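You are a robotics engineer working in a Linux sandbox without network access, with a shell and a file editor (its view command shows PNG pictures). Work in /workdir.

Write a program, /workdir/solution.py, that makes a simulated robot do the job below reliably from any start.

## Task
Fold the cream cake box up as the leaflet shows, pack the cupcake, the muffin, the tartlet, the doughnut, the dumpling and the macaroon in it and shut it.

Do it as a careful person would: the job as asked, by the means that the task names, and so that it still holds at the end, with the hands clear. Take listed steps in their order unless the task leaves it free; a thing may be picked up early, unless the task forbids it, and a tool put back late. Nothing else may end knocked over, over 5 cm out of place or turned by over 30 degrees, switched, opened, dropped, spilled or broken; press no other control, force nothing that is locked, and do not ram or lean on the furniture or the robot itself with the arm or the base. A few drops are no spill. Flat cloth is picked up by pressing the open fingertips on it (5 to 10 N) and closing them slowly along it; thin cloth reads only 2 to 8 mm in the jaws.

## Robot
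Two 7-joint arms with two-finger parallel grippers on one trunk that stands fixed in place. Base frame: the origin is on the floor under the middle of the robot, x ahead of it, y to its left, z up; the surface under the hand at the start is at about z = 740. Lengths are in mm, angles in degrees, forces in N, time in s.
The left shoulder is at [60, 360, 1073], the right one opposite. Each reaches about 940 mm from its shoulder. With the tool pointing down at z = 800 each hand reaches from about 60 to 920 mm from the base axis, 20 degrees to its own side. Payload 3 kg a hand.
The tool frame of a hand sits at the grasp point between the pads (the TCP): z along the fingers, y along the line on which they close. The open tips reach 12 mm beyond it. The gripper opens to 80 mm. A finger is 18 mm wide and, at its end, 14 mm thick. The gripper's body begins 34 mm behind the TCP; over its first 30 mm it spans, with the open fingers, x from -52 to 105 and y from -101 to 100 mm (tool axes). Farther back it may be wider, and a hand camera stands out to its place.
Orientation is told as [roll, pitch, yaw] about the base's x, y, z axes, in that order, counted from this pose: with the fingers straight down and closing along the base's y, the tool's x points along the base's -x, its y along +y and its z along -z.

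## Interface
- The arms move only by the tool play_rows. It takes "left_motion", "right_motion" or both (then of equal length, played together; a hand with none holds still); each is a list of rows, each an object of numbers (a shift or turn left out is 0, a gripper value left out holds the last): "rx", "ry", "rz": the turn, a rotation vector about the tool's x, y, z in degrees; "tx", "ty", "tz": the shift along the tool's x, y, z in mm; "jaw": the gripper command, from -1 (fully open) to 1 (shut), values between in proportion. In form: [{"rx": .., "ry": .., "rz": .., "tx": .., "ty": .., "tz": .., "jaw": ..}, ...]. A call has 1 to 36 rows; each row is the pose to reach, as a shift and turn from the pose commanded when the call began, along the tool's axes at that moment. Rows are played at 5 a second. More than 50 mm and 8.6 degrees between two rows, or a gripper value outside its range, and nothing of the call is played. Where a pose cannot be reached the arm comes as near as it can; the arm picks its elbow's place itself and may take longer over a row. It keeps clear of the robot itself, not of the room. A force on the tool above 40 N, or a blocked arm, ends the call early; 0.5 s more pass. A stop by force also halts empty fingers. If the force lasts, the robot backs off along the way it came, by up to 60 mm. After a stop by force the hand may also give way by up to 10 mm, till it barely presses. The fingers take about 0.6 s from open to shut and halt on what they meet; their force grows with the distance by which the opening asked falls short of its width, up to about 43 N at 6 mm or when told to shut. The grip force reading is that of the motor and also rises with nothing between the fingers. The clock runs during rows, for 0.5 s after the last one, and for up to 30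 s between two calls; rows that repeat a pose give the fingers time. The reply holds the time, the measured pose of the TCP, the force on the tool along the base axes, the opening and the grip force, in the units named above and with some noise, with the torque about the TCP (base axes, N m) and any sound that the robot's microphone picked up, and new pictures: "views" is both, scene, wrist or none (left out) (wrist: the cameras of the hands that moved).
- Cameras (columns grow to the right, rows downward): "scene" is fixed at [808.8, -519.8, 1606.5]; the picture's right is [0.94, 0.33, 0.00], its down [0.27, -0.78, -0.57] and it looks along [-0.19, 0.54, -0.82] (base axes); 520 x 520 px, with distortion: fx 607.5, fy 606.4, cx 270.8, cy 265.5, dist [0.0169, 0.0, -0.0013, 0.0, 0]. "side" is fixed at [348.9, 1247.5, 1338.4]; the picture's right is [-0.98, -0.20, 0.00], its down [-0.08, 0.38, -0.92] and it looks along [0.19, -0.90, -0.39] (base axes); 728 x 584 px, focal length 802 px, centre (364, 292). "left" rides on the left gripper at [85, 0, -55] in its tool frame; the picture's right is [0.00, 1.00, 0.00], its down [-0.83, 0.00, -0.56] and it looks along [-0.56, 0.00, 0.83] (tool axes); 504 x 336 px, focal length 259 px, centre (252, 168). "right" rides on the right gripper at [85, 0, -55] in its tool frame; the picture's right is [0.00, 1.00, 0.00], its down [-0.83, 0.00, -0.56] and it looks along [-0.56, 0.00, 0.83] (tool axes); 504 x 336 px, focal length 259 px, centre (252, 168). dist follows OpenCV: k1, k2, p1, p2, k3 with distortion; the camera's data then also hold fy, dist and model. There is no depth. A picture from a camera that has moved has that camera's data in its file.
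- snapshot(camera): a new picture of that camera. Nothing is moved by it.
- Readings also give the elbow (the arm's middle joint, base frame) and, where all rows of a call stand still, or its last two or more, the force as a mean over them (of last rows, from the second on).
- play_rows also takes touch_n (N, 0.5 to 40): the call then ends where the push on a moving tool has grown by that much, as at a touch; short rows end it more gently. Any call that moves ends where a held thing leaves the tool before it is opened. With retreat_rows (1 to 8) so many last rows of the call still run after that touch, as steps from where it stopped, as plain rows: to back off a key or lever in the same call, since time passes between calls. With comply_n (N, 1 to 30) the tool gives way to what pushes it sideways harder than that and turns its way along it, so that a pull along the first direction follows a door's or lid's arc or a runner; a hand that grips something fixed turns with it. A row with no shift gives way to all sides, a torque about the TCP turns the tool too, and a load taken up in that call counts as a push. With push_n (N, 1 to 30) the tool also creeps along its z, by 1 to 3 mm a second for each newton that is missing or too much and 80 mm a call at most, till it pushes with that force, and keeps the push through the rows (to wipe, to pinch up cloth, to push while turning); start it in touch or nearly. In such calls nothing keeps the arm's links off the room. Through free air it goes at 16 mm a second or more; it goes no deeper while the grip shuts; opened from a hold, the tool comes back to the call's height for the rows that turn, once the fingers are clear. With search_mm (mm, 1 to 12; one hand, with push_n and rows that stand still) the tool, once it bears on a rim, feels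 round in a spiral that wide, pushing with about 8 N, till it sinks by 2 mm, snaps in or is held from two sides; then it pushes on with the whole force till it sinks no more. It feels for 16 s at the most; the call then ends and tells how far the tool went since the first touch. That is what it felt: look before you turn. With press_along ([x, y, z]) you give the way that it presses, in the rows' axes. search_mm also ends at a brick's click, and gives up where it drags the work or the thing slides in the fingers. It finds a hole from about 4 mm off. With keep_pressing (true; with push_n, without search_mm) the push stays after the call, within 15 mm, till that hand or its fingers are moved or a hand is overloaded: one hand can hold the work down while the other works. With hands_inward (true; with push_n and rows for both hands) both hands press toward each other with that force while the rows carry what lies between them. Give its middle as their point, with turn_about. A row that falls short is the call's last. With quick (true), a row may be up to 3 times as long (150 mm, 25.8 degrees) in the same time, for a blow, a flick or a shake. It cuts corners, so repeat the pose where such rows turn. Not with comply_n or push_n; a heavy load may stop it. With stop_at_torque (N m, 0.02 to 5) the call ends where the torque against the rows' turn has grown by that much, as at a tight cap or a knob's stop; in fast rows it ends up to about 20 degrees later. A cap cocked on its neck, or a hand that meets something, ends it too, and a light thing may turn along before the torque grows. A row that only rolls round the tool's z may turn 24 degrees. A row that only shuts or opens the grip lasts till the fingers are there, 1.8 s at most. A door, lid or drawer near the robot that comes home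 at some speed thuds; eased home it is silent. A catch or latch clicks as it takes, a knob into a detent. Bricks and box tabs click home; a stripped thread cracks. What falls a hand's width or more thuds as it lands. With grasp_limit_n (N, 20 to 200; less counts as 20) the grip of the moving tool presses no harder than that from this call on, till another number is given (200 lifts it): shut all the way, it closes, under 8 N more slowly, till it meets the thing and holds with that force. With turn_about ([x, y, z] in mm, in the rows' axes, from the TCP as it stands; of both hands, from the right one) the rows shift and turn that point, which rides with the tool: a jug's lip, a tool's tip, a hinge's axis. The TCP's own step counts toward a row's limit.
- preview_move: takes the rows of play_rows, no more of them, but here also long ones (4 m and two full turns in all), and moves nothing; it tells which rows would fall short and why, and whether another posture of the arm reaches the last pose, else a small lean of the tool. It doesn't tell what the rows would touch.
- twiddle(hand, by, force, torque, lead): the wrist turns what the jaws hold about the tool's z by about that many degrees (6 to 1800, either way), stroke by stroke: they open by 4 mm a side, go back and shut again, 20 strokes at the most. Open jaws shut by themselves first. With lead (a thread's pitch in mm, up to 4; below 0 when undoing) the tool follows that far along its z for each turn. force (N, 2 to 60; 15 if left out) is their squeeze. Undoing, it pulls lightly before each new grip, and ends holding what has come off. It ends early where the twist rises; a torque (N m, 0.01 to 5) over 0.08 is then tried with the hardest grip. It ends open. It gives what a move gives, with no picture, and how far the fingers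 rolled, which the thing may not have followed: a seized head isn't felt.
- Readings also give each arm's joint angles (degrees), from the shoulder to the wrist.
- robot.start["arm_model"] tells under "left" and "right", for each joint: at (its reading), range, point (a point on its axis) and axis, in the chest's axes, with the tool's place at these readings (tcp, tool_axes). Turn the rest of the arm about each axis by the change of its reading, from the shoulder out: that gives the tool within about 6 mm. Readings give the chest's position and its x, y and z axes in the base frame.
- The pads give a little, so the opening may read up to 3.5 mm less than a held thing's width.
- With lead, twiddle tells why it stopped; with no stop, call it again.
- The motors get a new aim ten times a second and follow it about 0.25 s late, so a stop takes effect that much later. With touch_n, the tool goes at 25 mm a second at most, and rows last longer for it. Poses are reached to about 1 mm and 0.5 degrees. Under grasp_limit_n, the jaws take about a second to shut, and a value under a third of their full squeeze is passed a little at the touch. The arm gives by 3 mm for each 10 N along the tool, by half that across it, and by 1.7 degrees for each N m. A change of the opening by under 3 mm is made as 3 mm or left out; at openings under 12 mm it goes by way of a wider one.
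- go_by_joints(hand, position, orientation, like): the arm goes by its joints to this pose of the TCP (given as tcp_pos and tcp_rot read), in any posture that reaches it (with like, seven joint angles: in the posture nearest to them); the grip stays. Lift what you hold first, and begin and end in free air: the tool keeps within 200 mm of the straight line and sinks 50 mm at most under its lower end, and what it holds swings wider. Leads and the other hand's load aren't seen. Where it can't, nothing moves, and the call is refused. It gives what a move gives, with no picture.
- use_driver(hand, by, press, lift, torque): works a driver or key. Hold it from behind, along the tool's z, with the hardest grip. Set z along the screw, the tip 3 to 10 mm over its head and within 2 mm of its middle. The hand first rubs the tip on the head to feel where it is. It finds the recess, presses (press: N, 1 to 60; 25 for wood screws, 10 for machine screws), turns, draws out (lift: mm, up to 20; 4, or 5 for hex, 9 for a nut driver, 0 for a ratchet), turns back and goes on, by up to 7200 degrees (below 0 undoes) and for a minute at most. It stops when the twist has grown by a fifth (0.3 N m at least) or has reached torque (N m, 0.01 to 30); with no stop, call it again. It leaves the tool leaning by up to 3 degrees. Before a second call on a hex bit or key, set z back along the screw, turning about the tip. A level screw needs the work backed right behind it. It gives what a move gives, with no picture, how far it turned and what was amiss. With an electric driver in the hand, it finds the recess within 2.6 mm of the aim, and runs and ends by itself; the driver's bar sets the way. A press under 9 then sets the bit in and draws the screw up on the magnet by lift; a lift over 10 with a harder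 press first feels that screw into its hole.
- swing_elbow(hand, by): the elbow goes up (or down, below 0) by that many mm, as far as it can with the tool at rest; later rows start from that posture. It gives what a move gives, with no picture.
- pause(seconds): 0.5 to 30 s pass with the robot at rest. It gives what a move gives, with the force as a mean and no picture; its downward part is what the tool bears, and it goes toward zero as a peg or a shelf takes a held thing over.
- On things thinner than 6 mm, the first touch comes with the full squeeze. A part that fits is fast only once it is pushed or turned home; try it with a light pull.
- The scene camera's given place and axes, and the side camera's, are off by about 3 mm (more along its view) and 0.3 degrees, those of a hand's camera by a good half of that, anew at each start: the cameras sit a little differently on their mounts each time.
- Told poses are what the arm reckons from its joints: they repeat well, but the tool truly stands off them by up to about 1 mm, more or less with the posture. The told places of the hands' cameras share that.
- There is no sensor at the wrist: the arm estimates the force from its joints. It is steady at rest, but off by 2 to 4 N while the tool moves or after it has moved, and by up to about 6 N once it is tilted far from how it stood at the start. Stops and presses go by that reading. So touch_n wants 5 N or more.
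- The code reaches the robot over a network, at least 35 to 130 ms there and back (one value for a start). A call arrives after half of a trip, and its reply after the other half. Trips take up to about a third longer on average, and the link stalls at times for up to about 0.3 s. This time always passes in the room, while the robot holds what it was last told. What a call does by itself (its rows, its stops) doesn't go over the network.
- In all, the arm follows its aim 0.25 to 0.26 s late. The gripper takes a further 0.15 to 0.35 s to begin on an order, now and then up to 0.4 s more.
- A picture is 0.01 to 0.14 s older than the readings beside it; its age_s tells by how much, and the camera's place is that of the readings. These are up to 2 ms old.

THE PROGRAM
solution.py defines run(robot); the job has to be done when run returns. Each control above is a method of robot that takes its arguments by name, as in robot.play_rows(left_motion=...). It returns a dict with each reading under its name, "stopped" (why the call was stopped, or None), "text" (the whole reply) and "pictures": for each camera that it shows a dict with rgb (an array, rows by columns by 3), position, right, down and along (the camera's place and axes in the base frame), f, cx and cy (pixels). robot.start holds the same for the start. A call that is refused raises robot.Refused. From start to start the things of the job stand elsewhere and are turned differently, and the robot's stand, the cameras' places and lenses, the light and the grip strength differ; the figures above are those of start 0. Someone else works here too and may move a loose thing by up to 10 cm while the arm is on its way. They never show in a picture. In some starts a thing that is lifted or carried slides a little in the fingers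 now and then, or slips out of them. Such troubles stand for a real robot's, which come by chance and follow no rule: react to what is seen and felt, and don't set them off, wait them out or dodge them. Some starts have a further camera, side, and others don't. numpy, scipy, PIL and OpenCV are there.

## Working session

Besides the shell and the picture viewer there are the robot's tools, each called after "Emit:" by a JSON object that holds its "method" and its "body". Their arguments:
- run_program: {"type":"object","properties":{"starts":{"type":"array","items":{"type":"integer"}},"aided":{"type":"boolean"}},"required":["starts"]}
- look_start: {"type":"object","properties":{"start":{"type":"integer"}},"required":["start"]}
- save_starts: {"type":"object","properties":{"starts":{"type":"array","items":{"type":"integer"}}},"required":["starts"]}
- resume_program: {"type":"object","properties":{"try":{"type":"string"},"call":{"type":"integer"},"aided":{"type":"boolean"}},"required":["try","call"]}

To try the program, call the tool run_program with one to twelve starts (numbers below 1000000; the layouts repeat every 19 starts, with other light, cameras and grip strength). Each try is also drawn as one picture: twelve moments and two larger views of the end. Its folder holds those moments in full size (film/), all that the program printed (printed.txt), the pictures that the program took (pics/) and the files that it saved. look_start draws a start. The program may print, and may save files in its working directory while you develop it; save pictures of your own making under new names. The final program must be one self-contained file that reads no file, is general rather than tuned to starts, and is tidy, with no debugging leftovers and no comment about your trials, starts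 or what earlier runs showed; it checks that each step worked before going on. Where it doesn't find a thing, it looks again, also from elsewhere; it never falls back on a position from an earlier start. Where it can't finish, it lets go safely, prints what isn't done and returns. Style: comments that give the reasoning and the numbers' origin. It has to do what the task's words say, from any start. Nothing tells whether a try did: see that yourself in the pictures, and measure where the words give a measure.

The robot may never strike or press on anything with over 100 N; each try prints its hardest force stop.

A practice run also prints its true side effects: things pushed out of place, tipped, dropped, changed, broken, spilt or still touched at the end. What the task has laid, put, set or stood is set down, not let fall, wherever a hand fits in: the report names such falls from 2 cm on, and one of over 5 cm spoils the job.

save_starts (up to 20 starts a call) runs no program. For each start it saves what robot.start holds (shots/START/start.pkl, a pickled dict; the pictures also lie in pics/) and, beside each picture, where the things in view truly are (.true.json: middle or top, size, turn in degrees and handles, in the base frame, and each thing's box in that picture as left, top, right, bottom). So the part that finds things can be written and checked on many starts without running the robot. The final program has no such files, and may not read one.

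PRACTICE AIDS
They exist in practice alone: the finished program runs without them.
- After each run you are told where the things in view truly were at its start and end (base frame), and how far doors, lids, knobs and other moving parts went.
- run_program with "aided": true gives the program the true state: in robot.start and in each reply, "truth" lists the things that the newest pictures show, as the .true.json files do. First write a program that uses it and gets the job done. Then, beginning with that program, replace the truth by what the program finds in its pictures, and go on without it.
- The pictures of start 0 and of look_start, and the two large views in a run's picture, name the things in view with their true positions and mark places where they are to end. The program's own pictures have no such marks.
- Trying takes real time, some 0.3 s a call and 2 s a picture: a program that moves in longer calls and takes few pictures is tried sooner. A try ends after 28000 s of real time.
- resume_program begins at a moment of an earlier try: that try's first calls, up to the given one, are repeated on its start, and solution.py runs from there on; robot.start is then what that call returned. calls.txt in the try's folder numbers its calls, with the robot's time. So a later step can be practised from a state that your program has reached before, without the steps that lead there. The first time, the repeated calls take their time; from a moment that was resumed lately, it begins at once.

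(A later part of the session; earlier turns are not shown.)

```bash
cd /workdir && ls -la . src dev && wc -l src/*.py dev/*.py
```

```text
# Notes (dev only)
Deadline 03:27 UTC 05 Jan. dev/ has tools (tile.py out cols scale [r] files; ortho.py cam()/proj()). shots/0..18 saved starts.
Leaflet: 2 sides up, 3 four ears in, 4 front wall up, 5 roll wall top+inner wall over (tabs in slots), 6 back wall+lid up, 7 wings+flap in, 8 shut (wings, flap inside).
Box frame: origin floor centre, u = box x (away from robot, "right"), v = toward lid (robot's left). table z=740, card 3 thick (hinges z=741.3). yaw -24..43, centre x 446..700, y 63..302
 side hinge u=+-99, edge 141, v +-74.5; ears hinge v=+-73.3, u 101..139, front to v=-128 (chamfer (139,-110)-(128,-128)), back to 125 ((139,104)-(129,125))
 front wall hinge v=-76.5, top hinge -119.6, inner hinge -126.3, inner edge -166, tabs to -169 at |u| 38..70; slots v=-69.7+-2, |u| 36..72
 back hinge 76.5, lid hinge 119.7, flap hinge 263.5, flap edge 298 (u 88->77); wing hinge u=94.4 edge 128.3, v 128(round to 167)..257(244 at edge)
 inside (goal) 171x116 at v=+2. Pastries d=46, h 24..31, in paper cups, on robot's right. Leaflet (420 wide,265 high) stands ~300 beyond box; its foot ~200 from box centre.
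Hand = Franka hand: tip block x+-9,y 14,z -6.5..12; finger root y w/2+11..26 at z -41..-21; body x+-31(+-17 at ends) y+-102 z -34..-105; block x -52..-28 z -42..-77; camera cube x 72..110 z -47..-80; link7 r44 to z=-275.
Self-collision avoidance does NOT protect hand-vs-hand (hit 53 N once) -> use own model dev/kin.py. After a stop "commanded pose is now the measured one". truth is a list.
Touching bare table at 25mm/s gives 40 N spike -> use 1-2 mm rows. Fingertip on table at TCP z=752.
Top view (dev/top.py): leaflet can be 45 mm from right side; pastries 10 mm from front tabs or beside right side (start 2); table edge 0-120 mm from left side.
When a row falls short (self-collision margin ~42 mm in my sphere model) commanded pose becomes the reached one.
Exp: closed finger x-face pushing edge 8N + lift => slips (only 3 deg). Blank creeps under one-point hold.
Right arm reach (vertical tool) ~800 from its shoulder (60,-360): often can't reach far/back part of box -> prefer ONE-hand methods.
.:
total 84
drwxr-xr-x  8 agent agent  4096 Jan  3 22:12 .
drwxr-xr-x 22 root  root   4096 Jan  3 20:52 ..
drwxr-xr-x  2 agent agent  4096 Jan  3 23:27 dev
drwxr-xr-x  2 agent agent  4096 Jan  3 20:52 pics
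drwxr-xr-x 49 agent agent  4096 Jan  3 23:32 runs
drwxr-xr-x 21 agent agent  4096 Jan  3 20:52 shots
-rw-r--r--  1 agent agent 41159 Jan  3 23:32 solution.py
drwxr-xr-x  2 agent agent  4096 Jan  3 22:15 src
drwxr-xr-x  3 agent agent  4096 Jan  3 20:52 start0

dev:
total 9324
drwxr-xr-x 2 agent agent    4096 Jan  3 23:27 .
drwxr-xr-x 8 agent agent    4096 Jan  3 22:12 ..
-rw-r--r-- 1 agent agent  739470 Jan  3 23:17 a.png
-rw-r--r-- 1 agent agent 1566682 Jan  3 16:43 b.png
-rw-r--r-- 1 agent agent 2602651 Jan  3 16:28 c.png
-rw-r--r-- 1 agent agent     602 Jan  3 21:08 crop.py
-rw-r--r-- 1 agent agent    2002 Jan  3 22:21 dry.py
-rw-r--r-- 1 agent agent     694 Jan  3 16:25 e1.py
-rw-r--r-- 1 agent agent     732 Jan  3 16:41 e2.py
-rw-r--r-- 1 agent agent    1706 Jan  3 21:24 e3.py
-rw-r--r-- 1 agent agent    1542 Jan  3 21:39 e4.py
-rw-r--r-- 1 agent agent    1303 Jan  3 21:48 e5.py
-rw-r--r-- 1 agent agent     238 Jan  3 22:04 e6.py
-rw-r--r-- 1 agent agent     950 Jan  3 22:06 e7.py
-rw-r--r-- 1 agent agent    2050 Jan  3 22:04 exp.py
-rw-r--r-- 1 agent agent    3197 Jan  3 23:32 harness.py
-rw-r--r-- 1 agent agent    3426 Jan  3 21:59 kin.py
-rw-r--r-- 1 agent agent    5474 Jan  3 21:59 lib0.py
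-rw-r--r-- 1 agent agent     819 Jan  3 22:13 mk.py
-rw-r--r-- 1 agent agent      62 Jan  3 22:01 mk.sh
-rw-r--r-- 1 agent agent 4366849 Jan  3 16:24 mont.png
-rw-r--r-- 1 agent agent     917 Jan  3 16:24 mont.py
-rw-r--r-- 1 agent agent    1540 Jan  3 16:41 ortho.py
-rw-r--r-- 1 agent agent  134777 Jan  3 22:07 prev.pkl
-rw-r--r-- 1 agent agent     921 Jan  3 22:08 t.py
-rw-r--r-- 1 agent agent     719 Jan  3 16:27 tile.py
-rw-r--r-- 1 agent agent     815 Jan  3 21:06 top.py
-rw-r--r-- 1 agent agent     348 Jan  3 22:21 x1.py
-rw-r--r-- 1 agent agent     909 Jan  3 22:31 x2.py
-rw-r--r-- 1 agent agent     221 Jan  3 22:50 x3.py
-rw-r--r-- 1 agent agent    1641 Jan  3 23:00 x4.py
-rw-r--r-- 1 agent agent    1366 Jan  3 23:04 x5.py
-rw-r--r-- 1 agent agent    1584 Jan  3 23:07 x6.py
-rw-r--r-- 1 agent agent    1171 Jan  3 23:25 x7.py
-rw-r--r-- 1 agent agent     254 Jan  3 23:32 x8.py

src:
total 48
drwxr-xr-x 2 agent agent  4096 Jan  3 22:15 .
drwxr-xr-x 8 agent agent  4096 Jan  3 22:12 ..
-rw-r--r-- 1 agent agent  1150 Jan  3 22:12 a_head.py
-rw-r--r-- 1 agent agent  3874 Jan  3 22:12 b_box.py
-rw-r--r-- 1 agent agent 10047 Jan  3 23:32 c_arm.py
-rw-r--r-- 1 agent agent  6695 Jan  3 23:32 e_plan.py
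-rw-r--r-- 1 agent agent 11970 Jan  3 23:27 f_fold.py
   49 src/a_head.py
   87 src/b_box.py
  195 src/c_arm.py
  143 src/e_plan.py
  222 src/f_fold.py
   10 dev/crop.py
   39 dev/dry.py
   13 dev/e1.py
   17 dev/e2.py
   31 dev/e3.py
   28 dev/e4.py
   23 dev/e5.py
    7 dev/e6.py
   14 dev/e7.py
   34 dev/exp.py
   49 dev/harness.py
   67 dev/kin.py
   95 dev/lib0.py
   11 dev/mk.py
   16 dev/mont.py
   28 dev/ortho.py
   17 dev/t.py
   16 dev/tile.py
   14 dev/top.py
    9 dev/x1.py
   15 dev/x2.py
    5 dev/x3.py
   30 dev/x4.py
   23 dev/x5.py
   30 dev/x6.py
   18 dev/x7.py
    5 dev/x8.py
 1360 total
```

```bash
cd /workdir && cat src/a_head.py src/b_box.py src/c_arm.py
```

```text
"""Fold the cake box, pack the six pastries and shut the lid."""
from collections import namedtuple
from functools import lru_cache
from itertools import product

import cv2
import numpy as np
from scipy.spatial.transform import Rotation

HANDS = ('left', 'right')
OTHER = {'left': 'right', 'right': 'left'}
UP = np.array([0.0, 0.0, 1.0])
DOWNWARD = np.diag([-1.0, 1.0, -1.0])      # the tool's axes at roll, pitch and yaw 0
TABLE = 740.0

Pose = namedtuple('Pose', 'p R w')         # TCP, tool axes as columns, opening of the jaws


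class GiveUp(Exception):
    """A step has failed for good."""


def unit(v):
    v = np.asarray(v, float)
    return v / max(np.linalg.norm(v), 1e-12)


def cos_sin(degrees):
    return np.cos(np.radians(degrees)), np.sin(np.radians(degrees))


def bearing(v):
    return np.degrees(np.arctan2(v[1], v[0]))


def wrap(degrees):
    return (degrees + 180) % 360 - 180


def turn(axis, degrees):
    x, y, z = unit(axis)
    c, s = cos_sin(degrees)
    K = np.array([[0, -z, y], [z, 0, -x], [-y, x, 0]])
    return np.eye(3) + s * K + (1 - c) * K @ K


def shifted(pose, by):
    return pose._replace(p=pose.p + by)


# ---------------------------------------------------------------------------- the box
# Box frame: the origin is on the table under the middle of the floor, v points to the lid,
# u to the right side (away from the robot), z up. The cut is measured off the flat blank.
CARD = 2.8
Panel = namedtuple('Panel', 'parent hinge out length outline')


def make_panels():
    panels = {}

    def add(name, parent, hinge, out, length, outline):
        panels[name] = Panel(parent, np.r_[hinge, CARD / 2], np.r_[out, 0.0], length, np.array(outline, float))

    def across(half):
        return half + [(-u, v) for u, v in reversed(half)]

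    add('floor', None, (0, 0), (0, 1), 0, across([(99, -76.5), (99, 76.5)]))
    add('front wall', 'floor', (0, -76.5), (0, -1), 43.1, across([(99, -119.6), (99, -76.5)]))
    add('wall top', 'front wall', (0, -119.6), (0, -1), 6.7, across([(96, -126.3), (96, -119.6)]))
    add('inner wall', 'wall top', (0, -126.3), (0, -1), 39.7, across([(93, -166), (93, -126.3)]))
    add('back wall', 'floor', (0, 76.5), (0, 1), 43.2, across([(99, 76.5), (99, 119.7)]))
    add('lid', 'back wall', (0, 119.7), (0, 1), 143.8, across([(94.4, 119.7), (94.4, 263.5)]))
    add('lid flap', 'lid', (0, 263.5), (0, 1), 34.5, across([(88, 263.5), (77, 298)]))
    for side, s in (('left', -1), ('right', 1)):
        def mirror(outline):
            return [(s * u, v) for u, v in outline][::s]
        add(side + ' side', 'floor', (s * 99, 0), (s, 0), 42,
            mirror([(99, -74.5), (141, -74.5), (141, 74.5), (99, 74.5)]))
        add(side + ' front ear', side + ' side', (s * 120, -73.3), (0, -1), 54.7,
            mirror([(101, -73.3), (101, -128), (128, -128), (139, -110), (139, -73.3)]))
        add(side + ' back ear', side + ' side', (s * 120, 73.3), (0, 1), 51.7,
            mirror([(101, 73.3), (139, 73.3), (139, 104), (129, 125), (101, 125)]))
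        add(side + ' lid wing', 'lid', (s * 94.4, 205), (s, 0), 33.9,
            mirror([(94.4, 128), (108, 132), (121, 146), (128.3, 167), (128.3, 244), (94.4, 257)]))
    return panels


PANELS = make_panels()


def along_outline(outline, spacing):
    """Points at about that spacing round a closed outline."""
    return np.vstack([np.linspace(a, b, int(np.linalg.norm(b - a) / spacing) + 1, endpoint=False)
                      for a, b in zip(outline, np.roll(outline, -1, 0))])


class Box:
    """Where the box lies and how far each crease is folded."""

    def __init__(self, x, y, yaw, angles=None):
        self.origin = np.array([x, y, TABLE])
        self.yaw = yaw
        self.axes = turn(UP, yaw)
        self.angles = dict(angles or dict.fromkeys(PANELS, 0.0))

    def bent(self, angles):
        return Box(*self.origin[:2], self.yaw, {**self.angles, **angles})

    def point(self, u, v, z=0.0):
        return self.origin + self.axes @ [u, v, z]

    def local(self, p):
        return (p - self.origin) @ self.axes

    def frame(self, name):
        """Turn and shift that take a panel from the flat blank to the base frame."""
        panel = PANELS[name]
        if panel.parent is None:
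            return self.axes, self.origin
        R, t = self.frame(panel.parent)
        fold = turn([panel.out[1], -panel.out[0], 0], self.angles[name])
        return R @ fold, t + R @ (panel.hinge - fold @ panel.hinge)

    def crease(self, name):
        """A crease's middle, the way in which its panel points when flat, and the way in which it folds."""
        panel = PANELS[name]
        R, t = self.frame(panel.parent)
        return R @ panel.hinge + t, R @ panel.out, R[:, 2]

    def place(self, name, flat, z=CARD / 2):
        R, t = self.frame(name)
        return np.c_[flat, np.full(len(flat), z)] @ R.T + t

    def rim(self, spacing=10):
        return np.vstack([self.place(name, along_outline(panel.outline, spacing)) for name, panel in PANELS.items()])


# ---------------------------------------------------------------------------- hands and arms
TIP = 12.0             # the fingertips' end along the tool's z
HALF_FINGER = 8.75     # half a finger's width
FINGER = 14.0          # a fingertip's thickness
# The hand as boxes (x, y and z from-to in tool axes): body, plug, camera with its arm, wrist.
BODY = [(-31, 31, -45, 45, -105, -34), (-26, 26, -80, 80, -105, -34), (-20, 20, -102, 102, -110, -34),
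        (-52, -28, -22, 22, -77, -42), (72, 110, -16, 16, -80, -47), (30, 75, -7, 7, -95, -65),
        (-44, 44, -44, 44, -230, -105), (-45, 0, 40, 80, -150, -105), (-12, 12, -84, -44, -126, -105)]
# The whole arm as spheres: on the hand (x, y, z, radius), on the forearm, which bulges to one
# side (back from the wrist, sideways, radius), and two at the elbow.
HAND_BALLS = np.array([(0, y, -72, 42) for y in (-72, -25, 25, 72)] + [(90, 0, -63, 28), (0, -45, -10, 28), (0, 45, -10, 28)]
                      + [(0, 0, z, 47) for z in (-140, -175, -210, -245)])
FOREARM_BALLS = np.array([(0, -9, 52), (0, 35, 52), (0, 82, 50), (50, 95, 34), (95, 88, 32), (140, 80, 32),
                          (180, 50, 44), (220, 0, 56), (275, 0, 56), (330, 0, 56)])
RADII = np.r_[HAND_BALLS[:, 3], FOREARM_BALLS[:, 2], 62, 62]


def hand_boxes(opening, fingers=True):
    """Middles and half sizes of the boxes that make up a hand."""
    boxes = list(BODY)
    for a, b, top, end in ((0, FINGER, -7, TIP), (5, 22, -21, -7), (11, 26, -41, -21)) if fingers else ():
        a, b = a + opening / 2, b + opening / 2
        boxes += [(-9, 9, a, b, top, end), (-9, 9, -b, -a, top, end)]
    boxes = np.array(boxes, float).reshape(-1, 3, 2)
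    return boxes.mean(2), np.diff(boxes)[..., 0] / 2


@lru_cache(None)
def hand_skin(opening):
    points = []
    for middle, half in zip(*hand_boxes(opening)):
        grid = np.stack(np.meshgrid(*[np.linspace(-1, 1, int(h / 9) + 2) for h in half]), -1).reshape(-1, 3)
        points.append(middle + grid[(abs(grid) == 1).any(1)] * half)
    return np.vstack(points)


def hand_points(pose):
    return hand_skin(round(pose.w)) @ pose.R.T + pose.p


def hand_gap(pose, points, fingers=True):
    """Least distance from a hand to some points; 60 stands for anything more."""
    local = (points - pose.p) @ pose.R
    local = local[(abs(local - [30, 0, -110]) < [142, 162, 182]).all(1)]
    if not len(local):
        return 60.0
    middle, half = hand_boxes(pose.w, fingers)
    d = abs(local[:, None] - middle) - half
    return min(60.0, (np.linalg.norm(np.maximum(d, 0), axis=2) + np.minimum(d.max(2), 0)).min())


def lean_and_yaw(R):
    """An orientation as a yaw followed by a lean (a level rotation vector)."""
    axis = np.array([R[1, 2], -R[0, 2], 0])
    lean = unit(axis) * np.arctan2(np.linalg.norm(axis), -R[2, 2])
    return lean, bearing(-(Rotation.from_rotvec(-lean).as_matrix() @ R)[:, 0])


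class Arm:
    """One arm's kinematics after robot.start['arm_model'], for many poses at once."""

    def __init__(self, start, hand):
        model = start['arm_model'][hand]
        axes, origin = np.array(start['chest axes']).T, np.array(start['chest position'])
        self.at, self.range = np.radians(model['at']), np.radians(model['range'])
        self.points = np.array(model['point']) @ axes.T + origin
        self.axes = np.array([unit(axes @ a) for a in model['axis']])
        self.tool = Pose(axes @ model['tcp'] + origin, axes @ np.array(model['tool_axes']).T, 80)
        self.shoulder = self.points[0]

    def forward(self, q):
        R, t = np.tile(np.eye(3), (len(q), 1, 1)), np.zeros((len(q), 3))
        points, axes = [], []
        for i, (point, axis) in enumerate(zip(self.points, self.axes)):
            points.append(R @ point + t)
            axes.append(R @ axis)
            R = R @ Rotation.from_rotvec(np.outer(q[:, i] - self.at[i], axis)).as_matrix()
            t = points[-1] - R @ point
        return R @ self.tool.p + t, R @ self.tool.R, np.stack(points, 1), np.stack(axes, 1)

    def easy_yaw(self, p):
        """The yaw at which the last joint stands in the middle of its range."""
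        return bearing(p - self.shoulder) + np.sign(self.axes[6, 2]) * np.degrees(self.range[6].mean())

    def twist(self, pose):
        return wrap(lean_and_yaw(pose.R)[1] - self.easy_yaw(pose.p))

    def yaw(self, pose):
        """A pose's yaw, counted the way round that the last joint can go."""
        return self.easy_yaw(pose.p) + self.twist(pose)

    def solve(self, poses, joints):
        """For each pose: whether it is in reach with 4 degrees to spare, and the arm's spheres there."""
        p, R = np.array([pose.p for pose in poses]), np.array([pose.R for pose in poses])
        q = np.tile(np.radians(joints), (len(p), 1))
        tcp, tool, _, _ = self.forward(q[:1])
        now = Pose(tcp[0], tool[0], 0)
        swing = np.radians(bearing((p - self.shoulder).T) - bearing(now.p - self.shoulder))
        q[:, 0] += np.sign(self.axes[0, 2]) * swing
        q[:, 6] += np.sign(self.axes[6, 2]) * (np.radians(np.array([self.yaw(x) for x in poses]) - self.yaw(now)) - swing)
        low, high = (self.range + np.radians([4, -4])).T
        low[3] = np.radians(36)            # the arm is stretched out at 27 degrees
        for _ in range(30):
            tcp, tool, points, axes = self.forward(q)
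            error = np.c_[(p - tcp) / 300, Rotation.from_matrix(R @ tool.transpose(0, 2, 1)).as_rotvec()]
            size = np.linalg.norm(error, axis=1)
            J = np.concatenate([np.cross(axes, tcp[:, None] - points) / 300, axes], 2)
            error *= np.minimum(1, 0.3 / (size + 1e-9))[:, None]
            step = J @ np.linalg.solve(J.transpose(0, 2, 1) @ J + 2e-3 * np.eye(6), error[..., None])
            q = np.clip(q + step[..., 0], low, high)
        wrist, elbow = points[:, 5], points[:, 3]
        back = axes[:, 4] * np.sign((axes[:, 4] * (elbow - wrist)).sum(1))[:, None]
        spheres = ([tcp + tool @ ball[:3] for ball in HAND_BALLS]
                   + [wrist + a * back - b * axes[:, 5] for a, b, _ in FOREARM_BALLS]
                   + [elbow + k * axes[:, 3] for k in (-50, 50)])
        return size < 0.003, np.stack(spheres, 1)

    def give(self, p, force):
        """How far past its true place the tool must be aimed to exert this force (mm per N, as felt)."""
        R = turn(UP, bearing(p - self.shoulder))
        return R @ np.array([[0.3, 0, 0.17], [0, 0.55, 0], [0.17, 0, 0.5]]) @ R.T @ force


def arm_gap(a, b):
    """Least distance between two arms' spheres; leading axes are kept."""
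    d = np.linalg.norm(a[..., :, None, :] - b[..., None, :, :], axis=-1)
    d[..., :9, :9] = np.inf                # hand against hand is left to the finer boxes
    return (d - RADII[:, None] - RADII).min((-1, -2))


class Motion:
    """Plays poses given in the base frame and keeps track of what is commanded."""

    def __init__(self, robot):
        self.robot = robot
        self.reply = robot.start
        self.arms = {hand: Arm(robot.start, hand) for hand in HANDS}
        self.aim = {hand: self.pose(hand) for hand in HANDS}

    def pose(self, hand):
        R = Rotation.from_euler('xyz', self.reply[hand + '_tcp_rot'], degrees=True).as_matrix() @ DOWNWARD
        return Pose(np.array(self.reply[hand + '_tcp_pos'], float), R, self.reply[hand + '_grip_width'])

    def force(self, hand):
        return np.array(self.reply[hand + '_wrist_force'], float)

    def solve(self, hand, poses):
        return self.arms[hand].solve(poses, self.reply[hand + '_joint angles'])

    def rows(self, hand, way, step):
        """Cuts a way into rows of at most `step` mm and 8 degrees."""
        arm, rows, a = self.arms[hand], [], self.aim[hand]
        for b in way:
            leans = np.array([lean_and_yaw(x.R)[0] for x in (a, b)])
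            yaws = np.array([arm.yaw(a), arm.yaw(b)])
            angle = np.hypot(np.degrees(np.linalg.norm(leans[1] - leans[0])), yaws[1] - yaws[0])
            n = int(np.ceil(max(np.linalg.norm(b.p - a.p) / step, angle / 7, 1) - 1e-6))
            for k in np.arange(1, n + 1) / n:
                mix = np.array([1 - k, k])
                R = Rotation.from_rotvec(mix @ leans).as_matrix() @ turn(UP, mix @ yaws) @ DOWNWARD
                rows.append(Pose(a.p + k * (b.p - a.p), R, b.w))
            a = b
        return rows

    def play(self, rows, **options):
        """Plays rows for one hand or both. False if the call was stopped or a row fell short."""
        count = max(map(len, rows.values()))
        rows = {hand: list(poses) + [poses[-1]] * (count - len(poses)) for hand, poses in rows.items()}
        for first in range(0, count, 36):
            motion = {}
            for hand, poses in rows.items():
                base, motion[hand + '_motion'] = self.aim[hand], []
                for pose in poses[first:first + 36]:
                    values = np.r_[(pose.p - base.p) @ base.R,
                                   Rotation.from_matrix(base.R.T @ pose.R).as_rotvec(degrees=True),
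                                   np.clip(1 - pose.w / 40, -1, 1)]
                    motion[hand + '_motion'].append(dict(zip(('tx', 'ty', 'tz', 'rx', 'ry', 'rz', 'jaw'), values.tolist())))
            self.reply = self.robot.play_rows(**motion, **options)
            short = self.reply['stopped'] or 'out of reach' in self.reply['text']
            for hand, poses in rows.items():
                last = poses[first:first + 36][-1]
                self.aim[hand] = self.pose(hand)._replace(w=last.w) if short else last
            if 'limit' in (self.reply['stopped'] or ''):        # an overload lets both hands go slack
                self.aim = {hand: self.pose(hand)._replace(w=self.aim[hand].w) for hand in HANDS}
            if short:
                return False
        return True

    def move(self, hand, way, step=45, **options):
        return self.play({hand: self.rows(hand, way, step)}, **options)

    def wait(self, seconds):
        self.reply = self.robot.pause(seconds=seconds)
```

```bash
cd /workdir && cat src/e_plan.py src/f_fold.py
```

```text
# ---------------------------------------------------------------------------- keeping clear
Option = namedtuple('Option', 'hand poses cost how')    # one way to do a stroke; it begins at poses[0]
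ARM_ROOM = 22          # the elbows' places are foreseen only roughly
HAND_ROOM = 14
THING_ROOM = 6


def upright(yaw, pitch=0):
    """The tool with level jaws; a pitch above 0 raises its camera."""
    return turn(UP, yaw) @ DOWNWARD @ turn([0, 1, 0], pitch)


def tip_at(point, R, opening, across=0.0):
    """The pose that puts the lowest edge of the fingertips at a point, `across` from their middle."""
    x = -HALF_FINGER * np.sign(np.round(R[2, 0], 2))
    return Pose(point - R @ [x, across, TIP], R, opening)


def at_height(pose, z):
    return shifted(pose, UP * (z - pose.p[2]))


def crossing(a, b):
    """A cost for hands that pass over to each other's side, where they bar each other's way."""
    left, right = (a, b) if a.hand == 'left' else (b, a)
    return max(0, right.poses[0].p[1] - left.poses[0].p[1] + 20) / 25


class Planner(Motion):
    """Chooses among poses, and finds ways to them, so that nothing is touched but the work."""

    def __init__(self, robot):
        super().__init__(robot)
        self.box = None
        self.things = np.zeros((0, 3))      # points on whatever else stands on the table

    def standing(self, boxes=None):
        rim = np.vstack([box.rim() for box in boxes or [self.box]])
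        return rim[rim[:, 2] > TABLE + 7]

    def effort(self, hand, pose):
        arm = self.arms[hand]
        return abs(arm.yaw(pose) - arm.yaw(self.aim[hand])) / 200 + np.linalg.norm(pose.p - self.aim[hand].p) / 600

    def in_reach(self, options):
        """The options that are in reach, and their arms' spheres."""
        kept, spheres = [], []
        for hand in HANDS:
            own = [x for x in options if x.hand == hand and abs(self.arms[hand].twist(x.poses[0])) < 150]
            if own:
                ok, arm = self.solve(hand, [pose for option in own for pose in option.poses])
                ok = ok.reshape(len(own), -1).all(1)
                kept += [option._replace(cost=option.cost + self.effort(hand, option.poses[0]))
                         for option, good in zip(own, ok) if good]
                spheres += list(arm.reshape(len(own), -1, *arm.shape[1:])[ok])
        return kept, spheres

    def clear_of_things(self, options):
        kept, walls = [], self.standing()
        for option in options:
            gap = min(hand_gap(pose, self.things) for pose in option.poses)
            if gap > THING_ROOM and min(hand_gap(pose, walls, False) for pose in option.poses) > 1:
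                kept.append(option._replace(cost=option.cost + max(0, 20 - gap) / 5))
        return kept

    def pair(self, strokes, holds, pair_cost, walls):
        """The cheapest stroke and hold that get along with each other, or None."""
        strokes, stroke_arms = self.in_reach(self.clear_of_things(strokes))
        holds, hold_arms = self.in_reach(holds)
        ranked = []
        for i, stroke in enumerate(strokes):
            others = [j for j, hold in enumerate(holds) if hold.hand != stroke.hand]
            if not others:
                continue
            gaps = arm_gap(stroke_arms[i][None], np.array([hold_arms[j] for j in others])).min(1)
            ranked += [(stroke.cost + holds[j].cost + pair_cost(stroke, holds[j]) + crossing(stroke, holds[j])
                        + max(0, 60 - gap) / 12, i, j) for j, gap in zip(others, gaps) if gap > ARM_ROOM]
        skins, best = {}, (np.inf, None)
        for cost, i, j in sorted(ranked):
            if cost >= best[0]:
                break
            if j not in skins:
                pose = holds[j].poses[0]
                free = hand_gap(pose, walls) > 3 and hand_gap(pose, self.things) > HAND_ROOM
                skins[j] = hand_points(pose) if free else None
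            if skins[j] is not None:
                gap = min(hand_gap(pose, skins[j]) for pose in strokes[i].poses)
                cost += max(0, 30 - gap) / 8
                if gap > HAND_ROOM and cost < best[0]:
                    best = cost, (strokes[i], holds[j])
        return best[1]

    def margins(self, hand, poses):
        """For each pose, by how much it has more room than it needs."""
        other = self.pose(OTHER[hand])
        ok, arm = self.solve(hand, poses)
        room = arm_gap(arm, self.solve(OTHER[hand], [other])[1]) - ARM_ROOM
        skin, things = hand_points(other), np.vstack([self.things, self.standing()])
        for i, pose in enumerate(poses):
            room[i] = min(room[i], hand_gap(pose, skin) - HAND_ROOM, hand_gap(pose, things) - THING_ROOM)
        return np.where(ok, room, -100)

    def route(self, hand, goal):
        """Rows to a pose: straight if there is room, else over the top or round the arm's own side."""
        start = self.aim[hand]
        best = -np.inf, None
        for side, rise in sorted(product((0, 0.3, 0.6, 1), (0, 50, 110, 190)), key=lambda k: 400 * k[0] + k[1]):
            z = max(start.p[2], goal.p[2]) + rise
            a, b = at_height(start, z), at_height(goal, z)
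            home = self.home(hand).p
            way = [a] + [at_height(shifted(x, side * (home - x.p)), z) for x in (a, b)] + [b, goal]
            way = [x for x, before in zip(way, [start] + way) if np.any(x.p != before.p) or x.R is not before.R]
            rows = self.rows(hand, way or [goal], 45)
            room = self.margins(hand, [start] + rows)
            if room[1:].min() > best[0]:
                best = room[1:].min(), rows
            if best[0] >= min(15, room[0] - 1, room[-1] - 1):
                break
        return best

    def home(self, hand):
        """A place to wait, ahead of the arm's own shoulder and higher than the open lid."""
        x, y, _ = self.arms[hand].shoulder
        return Pose(np.array([x + 370, 1.15 * y, TABLE + 280]), DOWNWARD, self.aim[hand].w)

    def travel(self, hand, goal, make_room=True):
        room, rows = self.route(hand, goal)
        if room < 0 and make_room:
            self.park(OTHER[hand])
            room, rows = self.route(hand, goal)
        if room < -6:
            raise GiveUp(f'there is no free way for the {hand} hand')
        if not self.play({hand: rows}):
            raise GiveUp(f'the {hand} hand was stopped on its way')

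    def park(self, hand, like=None):
        home = self.home(hand)
        like = like or self.aim[hand]
        arm = self.arms[hand]
        yaw = arm.yaw(like) - bearing(like.p - arm.shoulder) + bearing(home.p - arm.shoulder)
        self.travel(hand, home._replace(R=upright(0.85 * yaw)), make_room=False)


# ---------------------------------------------------------------------------- folding
HOVER = 62             # fingertips this high pass over the walls
PRESS = 28             # N with which one hand pins the card while the other folds
BITE = 21              # N on a card's edge; the pad's friction then lifts it against a fresh crease
SPAN = 76              # opening at which one pad works an edge while the other finger rests behind the crease


def overbend(rest):
    """Creases keep 63 % of the bend beyond their first 7 degrees, if it is held for some seconds."""
    return rest / 0.63 + 7.4


class Edge:
    """Poses for one pad at the free edge of a panel whose crease lies on the table."""

    def __init__(self, box, name, length, along, flip, pitch):
        middle, self.out, _ = box.crease(name)
        self.hinge = middle + along * np.cross(UP, self.out)
        self.length, self.flip, self.pitch = length, flip, pitch

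    def ray(self, angle):
        c, s = cos_sin(angle)
        return c * self.out + s * UP

    def pad(self, point, roll=0.0, opening=SPAN):
        y, z = self.flip * self.ray(roll), self.ray(roll - 90)
        R = np.column_stack([np.cross(y, z), y, z]) @ turn([0, 1, 0], self.pitch)
        return tip_at(point, R, opening, self.flip * opening / 2)

    def at(self, r, z, roll=0.0, opening=SPAN):
        """The pad's lower edge r outside the crease and z over the table."""
        return self.pad(self.hinge + r * self.out + (z - CARD / 2) * UP, roll, opening)

    def riding(self, angle):
        """The roll that keeps the other finger down on the card while the edge is up by that angle."""
        height = self.length * cos_sin(angle)[1] - CARD
        return np.clip(np.degrees(height / (SPAN + FINGER)), -2, 11 if self.length < SPAN else 0)

    def rising(self, angle):
        return self.pad(self.hinge + self.length * self.ray(angle), self.riding(angle))


class Folder(Planner):
    def __init__(self, robot):
        super().__init__(robot)
        self.holder = None

    def holds(self, moving):
        """Ways to pin the card with both fingertips on panels that lie flat and stay so."""
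        box, rows = self.box, [-52, -18, 18, 52]
        if 'back wall' not in moving and abs(box.angles['back wall']) < 10:
            rows += [100, 138, 172, 205, 240]
        options = []
        for hand, u, v, yaw, pitch in product(HANDS, (-80, -55, 0, 55, 80), rows, range(0, 360, 30), (-17, 0, 20, 35)):
            pose = tip_at(box.point(u, v, CARD), upright(box.yaw + yaw, pitch), 0)
            options.append(Option(hand, [pose], 1 + abs(pitch) / 40, (u, v)))
        if self.holder:
            options.append(self.holder._replace(cost=0))
        return options

    def let_go(self):
        if self.holder:
            hand, self.holder = self.holder.hand, None
            here = self.pose(hand)._replace(w=self.aim[hand].w)
            self.play({hand: self.rows(hand, [here], 5) + [shifted(here, UP * z) for z in (4, 25, HOVER)]})

    def pin(self, hold, then):
        """Sets the holding hand down; the other one keeps out of the way, ready for the pose `then`."""
        if self.holder and hold.poses is self.holder.poses:
            return
        self.let_go()
        hand, pose = hold.hand, hold.poses[0]
        above = shifted(pose, UP * HOVER)
        if self.margins(hand, [above, pose]).min() < 5:
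            self.park(OTHER[hand], then)
        self.travel(hand, above)
        sink = self.arms[hand].give(pose.p, -PRESS * UP)
        self.play({hand: [shifted(pose, UP * z) for z in (25, 6, 3)]
                   + [shifted(pose, sink * k) for k in np.linspace(0, 1, 7)]})
        self.holder = hold

    def set_up(self, strokes, moving, pair_cost):
        """Pins the card and brings the other hand to the start of the best stroke."""
        boxes = [self.box.bent({name: self.box.angles[name] + k * (angle - self.box.angles[name])
                                for name, angle in moving.items()}) for k in (0, 0.5, 0.75, 1)]
        choice = self.pair(strokes, self.holds(moving), pair_cost, self.standing(boxes))
        if choice is None:
            raise GiveUp('the hands find no room at the ' + next(iter(moving)))
        stroke, hold = choice
        self.pin(hold, stroke.poses[0])
        self.travel(stroke.hand, stroke.poses[0], make_room=False)
        return stroke

    def lift_edge(self, hand, edge):
        """Presses a pad against the edge of a flat panel and takes it up, past the crease's yield."""
        arm, length, roll = self.arms[hand], edge.length, edge.riding(0)
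        self.play({hand: [edge.at(length + 5, z, roll) for z in (35, 12, 5, 3, 1.5, 0, -1.5)]})
        # The table, or the other finger on the card, has stopped the hand: that height is the true one.
        ground = self.pose(hand).p[2] - edge.at(length, 0, roll).p[2]
        for r in (-2, -5, -8):
            self.move(hand, [edge.at(length + r, ground, roll)], 2)
            if (self.pose(hand).p - self.aim[hand].p) @ edge.out > 1:
                break
        # Both arms are springy, so they lean toward each other until the force is there.
        holder, pinned = OTHER[hand], self.aim[OTHER[hand]]
        line = (pinned.p - edge.hinge - length * edge.out) * [1, 1, 0]
        line /= -line @ edge.out
        for _ in range(4):
            missing = BITE - self.force(hand) @ edge.out
            if missing < 2.5:
                break
            goals = {h: shifted(self.aim[h], self.arms[h].give(self.aim[h].p, f) + 0.1 * f)
                     for h, f in ((hand, missing * line), (holder, -missing * line))}
            self.play({h: self.rows(h, [goal], 2.5) for h, goal in goals.items()})
        lean = self.aim[hand].p - edge.rising(0).p
        way = []
        for angle, share in ((5, 1), (11, 1), (17, 1), (23, 1), (30, 0.9), (37, 0.7), (44, 0.5), (50, 0.3)):
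            pose = shifted(edge.rising(angle), lean)
            change = BITE * (share * (line + edge.out - edge.ray(angle)) - line)
            way.append(shifted(pose, arm.give(pose.p, change)))
        self.play({hand: way, holder: [self.aim[holder]] * 5 + self.rows(holder, [pinned], 4)})
        self.see(hand)
        self.move(hand, [edge.at(length - 2, 0.65 * length), edge.at(length + 9, 0.55 * length)], 8)

    def break_crease(self, name, length, places):
        """Gets a flat panel up so far that it stays off the table."""
        strokes = []
        for hand, along, flip, pitch in product(HANDS, places, (1, -1), (-16, -8, 0, 10, 20)):
            edge = Edge(self.box, name, length, along, flip, pitch)
            poses = [edge.at(length + 5, HOVER), edge.at(length + 5, 0), edge.rising(50)]
            strokes.append(Option(hand, poses, abs(pitch) / 15, (along, flip, pitch)))
        middle, out, _ = self.box.crease(name)
        across = np.cross(UP, out)

        def pair_cost(stroke, hold):
            # The push has to aim at the holding hand, or the card swivels; a slanting push wastes friction.
            line = hold.poses[0].p - middle - length * out - stroke.how[0] * across
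            return (line @ across / (line @ out) / 0.2) ** 2

        stroke = self.set_up(strokes, {name: 50}, pair_cost)
        self.see(stroke.hand)
        for _ in range(5):
            self.lift_edge(stroke.hand, Edge(self.box, name, length, *stroke.how))
            self.see(stroke.hand)
            if self.box.angles[name] > 12:
                return
        raise GiveUp(f'the {name} does not come up')

    def behind(self, name, length, along, R, angle, clear=0.0):
        """Shut fingertips behind a rising panel: below its edge at first, on its outer face beyond upright."""
        middle, out, _ = self.box.crease(name)
        c, s = cos_sin(angle)
        corners = np.array(list(product((-HALF_FINGER, HALF_FINGER), (-FINGER, FINGER), (TIP,)))) @ R.T
        if angle <= 90:
            r, z = length * c + CARD / 2 * s - np.interp(angle, (30, 70), (3, 0)), max(length * s - 11, 2)
            lead = (corners - 10 * R[:, 2]) @ out
            offset = (r + clear - lead.min()) * out + (z - corners[:, 2].min()) * UP
        else:
            face = s * out - c * UP
            lead = corners[np.argsort(corners @ face)[:2]]
            offset = (length - 10) * (c * out + s * UP) + (CARD / 2 + clear) * face - lead[0]
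            offset -= (offset @ np.cross(UP, out)) * np.cross(UP, out)
        return Pose(middle + along * np.cross(UP, out) + offset, R, 0)

    def push_over(self, name, places, peak):
        """Bends a panel that stands off the table to that angle and holds it there while the crease sets."""
        length, start = PANELS[name].length, self.box.angles[name]
        strokes = []
        for hand, along, yaw, pitch in product(HANDS, places, range(0, 360, 90), (-12, 0, 15)):
            how = name, length, along, upright(self.box.yaw + yaw, pitch)
            first = self.behind(*how, start, 9)
            poses = [at_height(first, TABLE + HOVER + TIP), first, self.behind(*how, peak)]
            strokes.append(Option(hand, poses, abs(pitch) / 8, how))
        across = np.cross(UP, self.box.crease(name)[1])
        hand, _, _, how = self.set_up(strokes, {name: peak},
                                      lambda a, b: ((a.poses[1].p - b.poses[0].p) @ across / 80) ** 2)
        self.see(hand)
        self.play({hand: self.rows(hand, [self.behind(*how, start, 9)], 20)
                   + [self.behind(*how, start, 4)] + [self.behind(*how, a) for a in np.linspace(start, peak, 13)]})
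        way = [self.behind(*how, a) for a in np.linspace(peak, 95, 4)[1:]] + [self.behind(*how, 70, 6)]
        self.see(hand)
        self.wait(5)
        self.move(hand, way + [at_height(way[-1], TABLE + HOVER + TIP)], 20)
        self.see(hand)

    def ear_pose(self, name, R, angle, clear=0.0):
        """Shut fingertips low against an ear's outer face, 38 mm from its crease."""
        middle, out, inward = self.box.crease(name)
        c, s = cos_sin(angle)
        inward = unit(inward * [1, 1, 0])
        ray, face = c * out + s * inward, s * out - c * inward
        u, v, _ = self.box.local(middle)
        corners = np.array(list(product((-HALF_FINGER, HALF_FINGER), (-FINGER, FINGER), (0,)))) @ R.T
        point = self.box.point(np.sign(u) * 101, v, np.interp(angle, (25, 100, 145), (7, 26, 17))) + 38 * ray + ((corners @ face).max() + CARD / 2 + clear) * face
        return Pose(point - TIP * R[:, 2] - corners[:, 2].min() * UP, R, 0)

    def fold_ear(self, name):
        peak = overbend(86)
        inward = unit(self.box.crease(name)[2] * [1, 1, 0])
        strokes = []
        for hand, yaw, lean in product(HANDS, range(0, 360, 30), (6, 12, 18)):
            # The tips lead: a push higher up would tip the side inward and dig the ear's end into the card.
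            R = turn(np.cross(inward, UP), lean) @ upright(self.box.yaw + yaw)
            start = self.ear_pose(name, R, 0, 14)
            poses = [at_height(start, TABLE + HOVER + TIP), start, self.ear_pose(name, R, 70), self.ear_pose(name, R, peak)]
            strokes.append(Option(hand, poses, abs(lean - 14) / 8 + 3 * abs(R[:, 1] @ inward), R))
        stroke = self.set_up(strokes, {name: peak}, lambda a, b: np.linalg.norm(a.poses[1].p - b.poses[0].p) / 300)
        hand, R = stroke.hand, stroke.how
        self.see(hand)
        self.move(hand, [self.ear_pose(name, R, 0, 14)], 20)
        self.move(hand, [self.ear_pose(name, R, a) for a in np.linspace(0, 75, 7)], 14)
        self.see(hand)
        self.move(hand, [self.ear_pose(name, R, a) for a in np.linspace(85, 105, 3)], 14)
        self.see(hand)
        self.move(hand, [self.ear_pose(name, R, a) for a in np.linspace(115, peak, 3)], 14)
        back = self.ear_pose(name, R, 70, 4)
        way = [self.ear_pose(name, R, 105), back, at_height(back, TABLE + HOVER + TIP)]
        self.see(hand)
        self.wait(4)
        self.move(hand, way, 20)
        self.see(hand)
```

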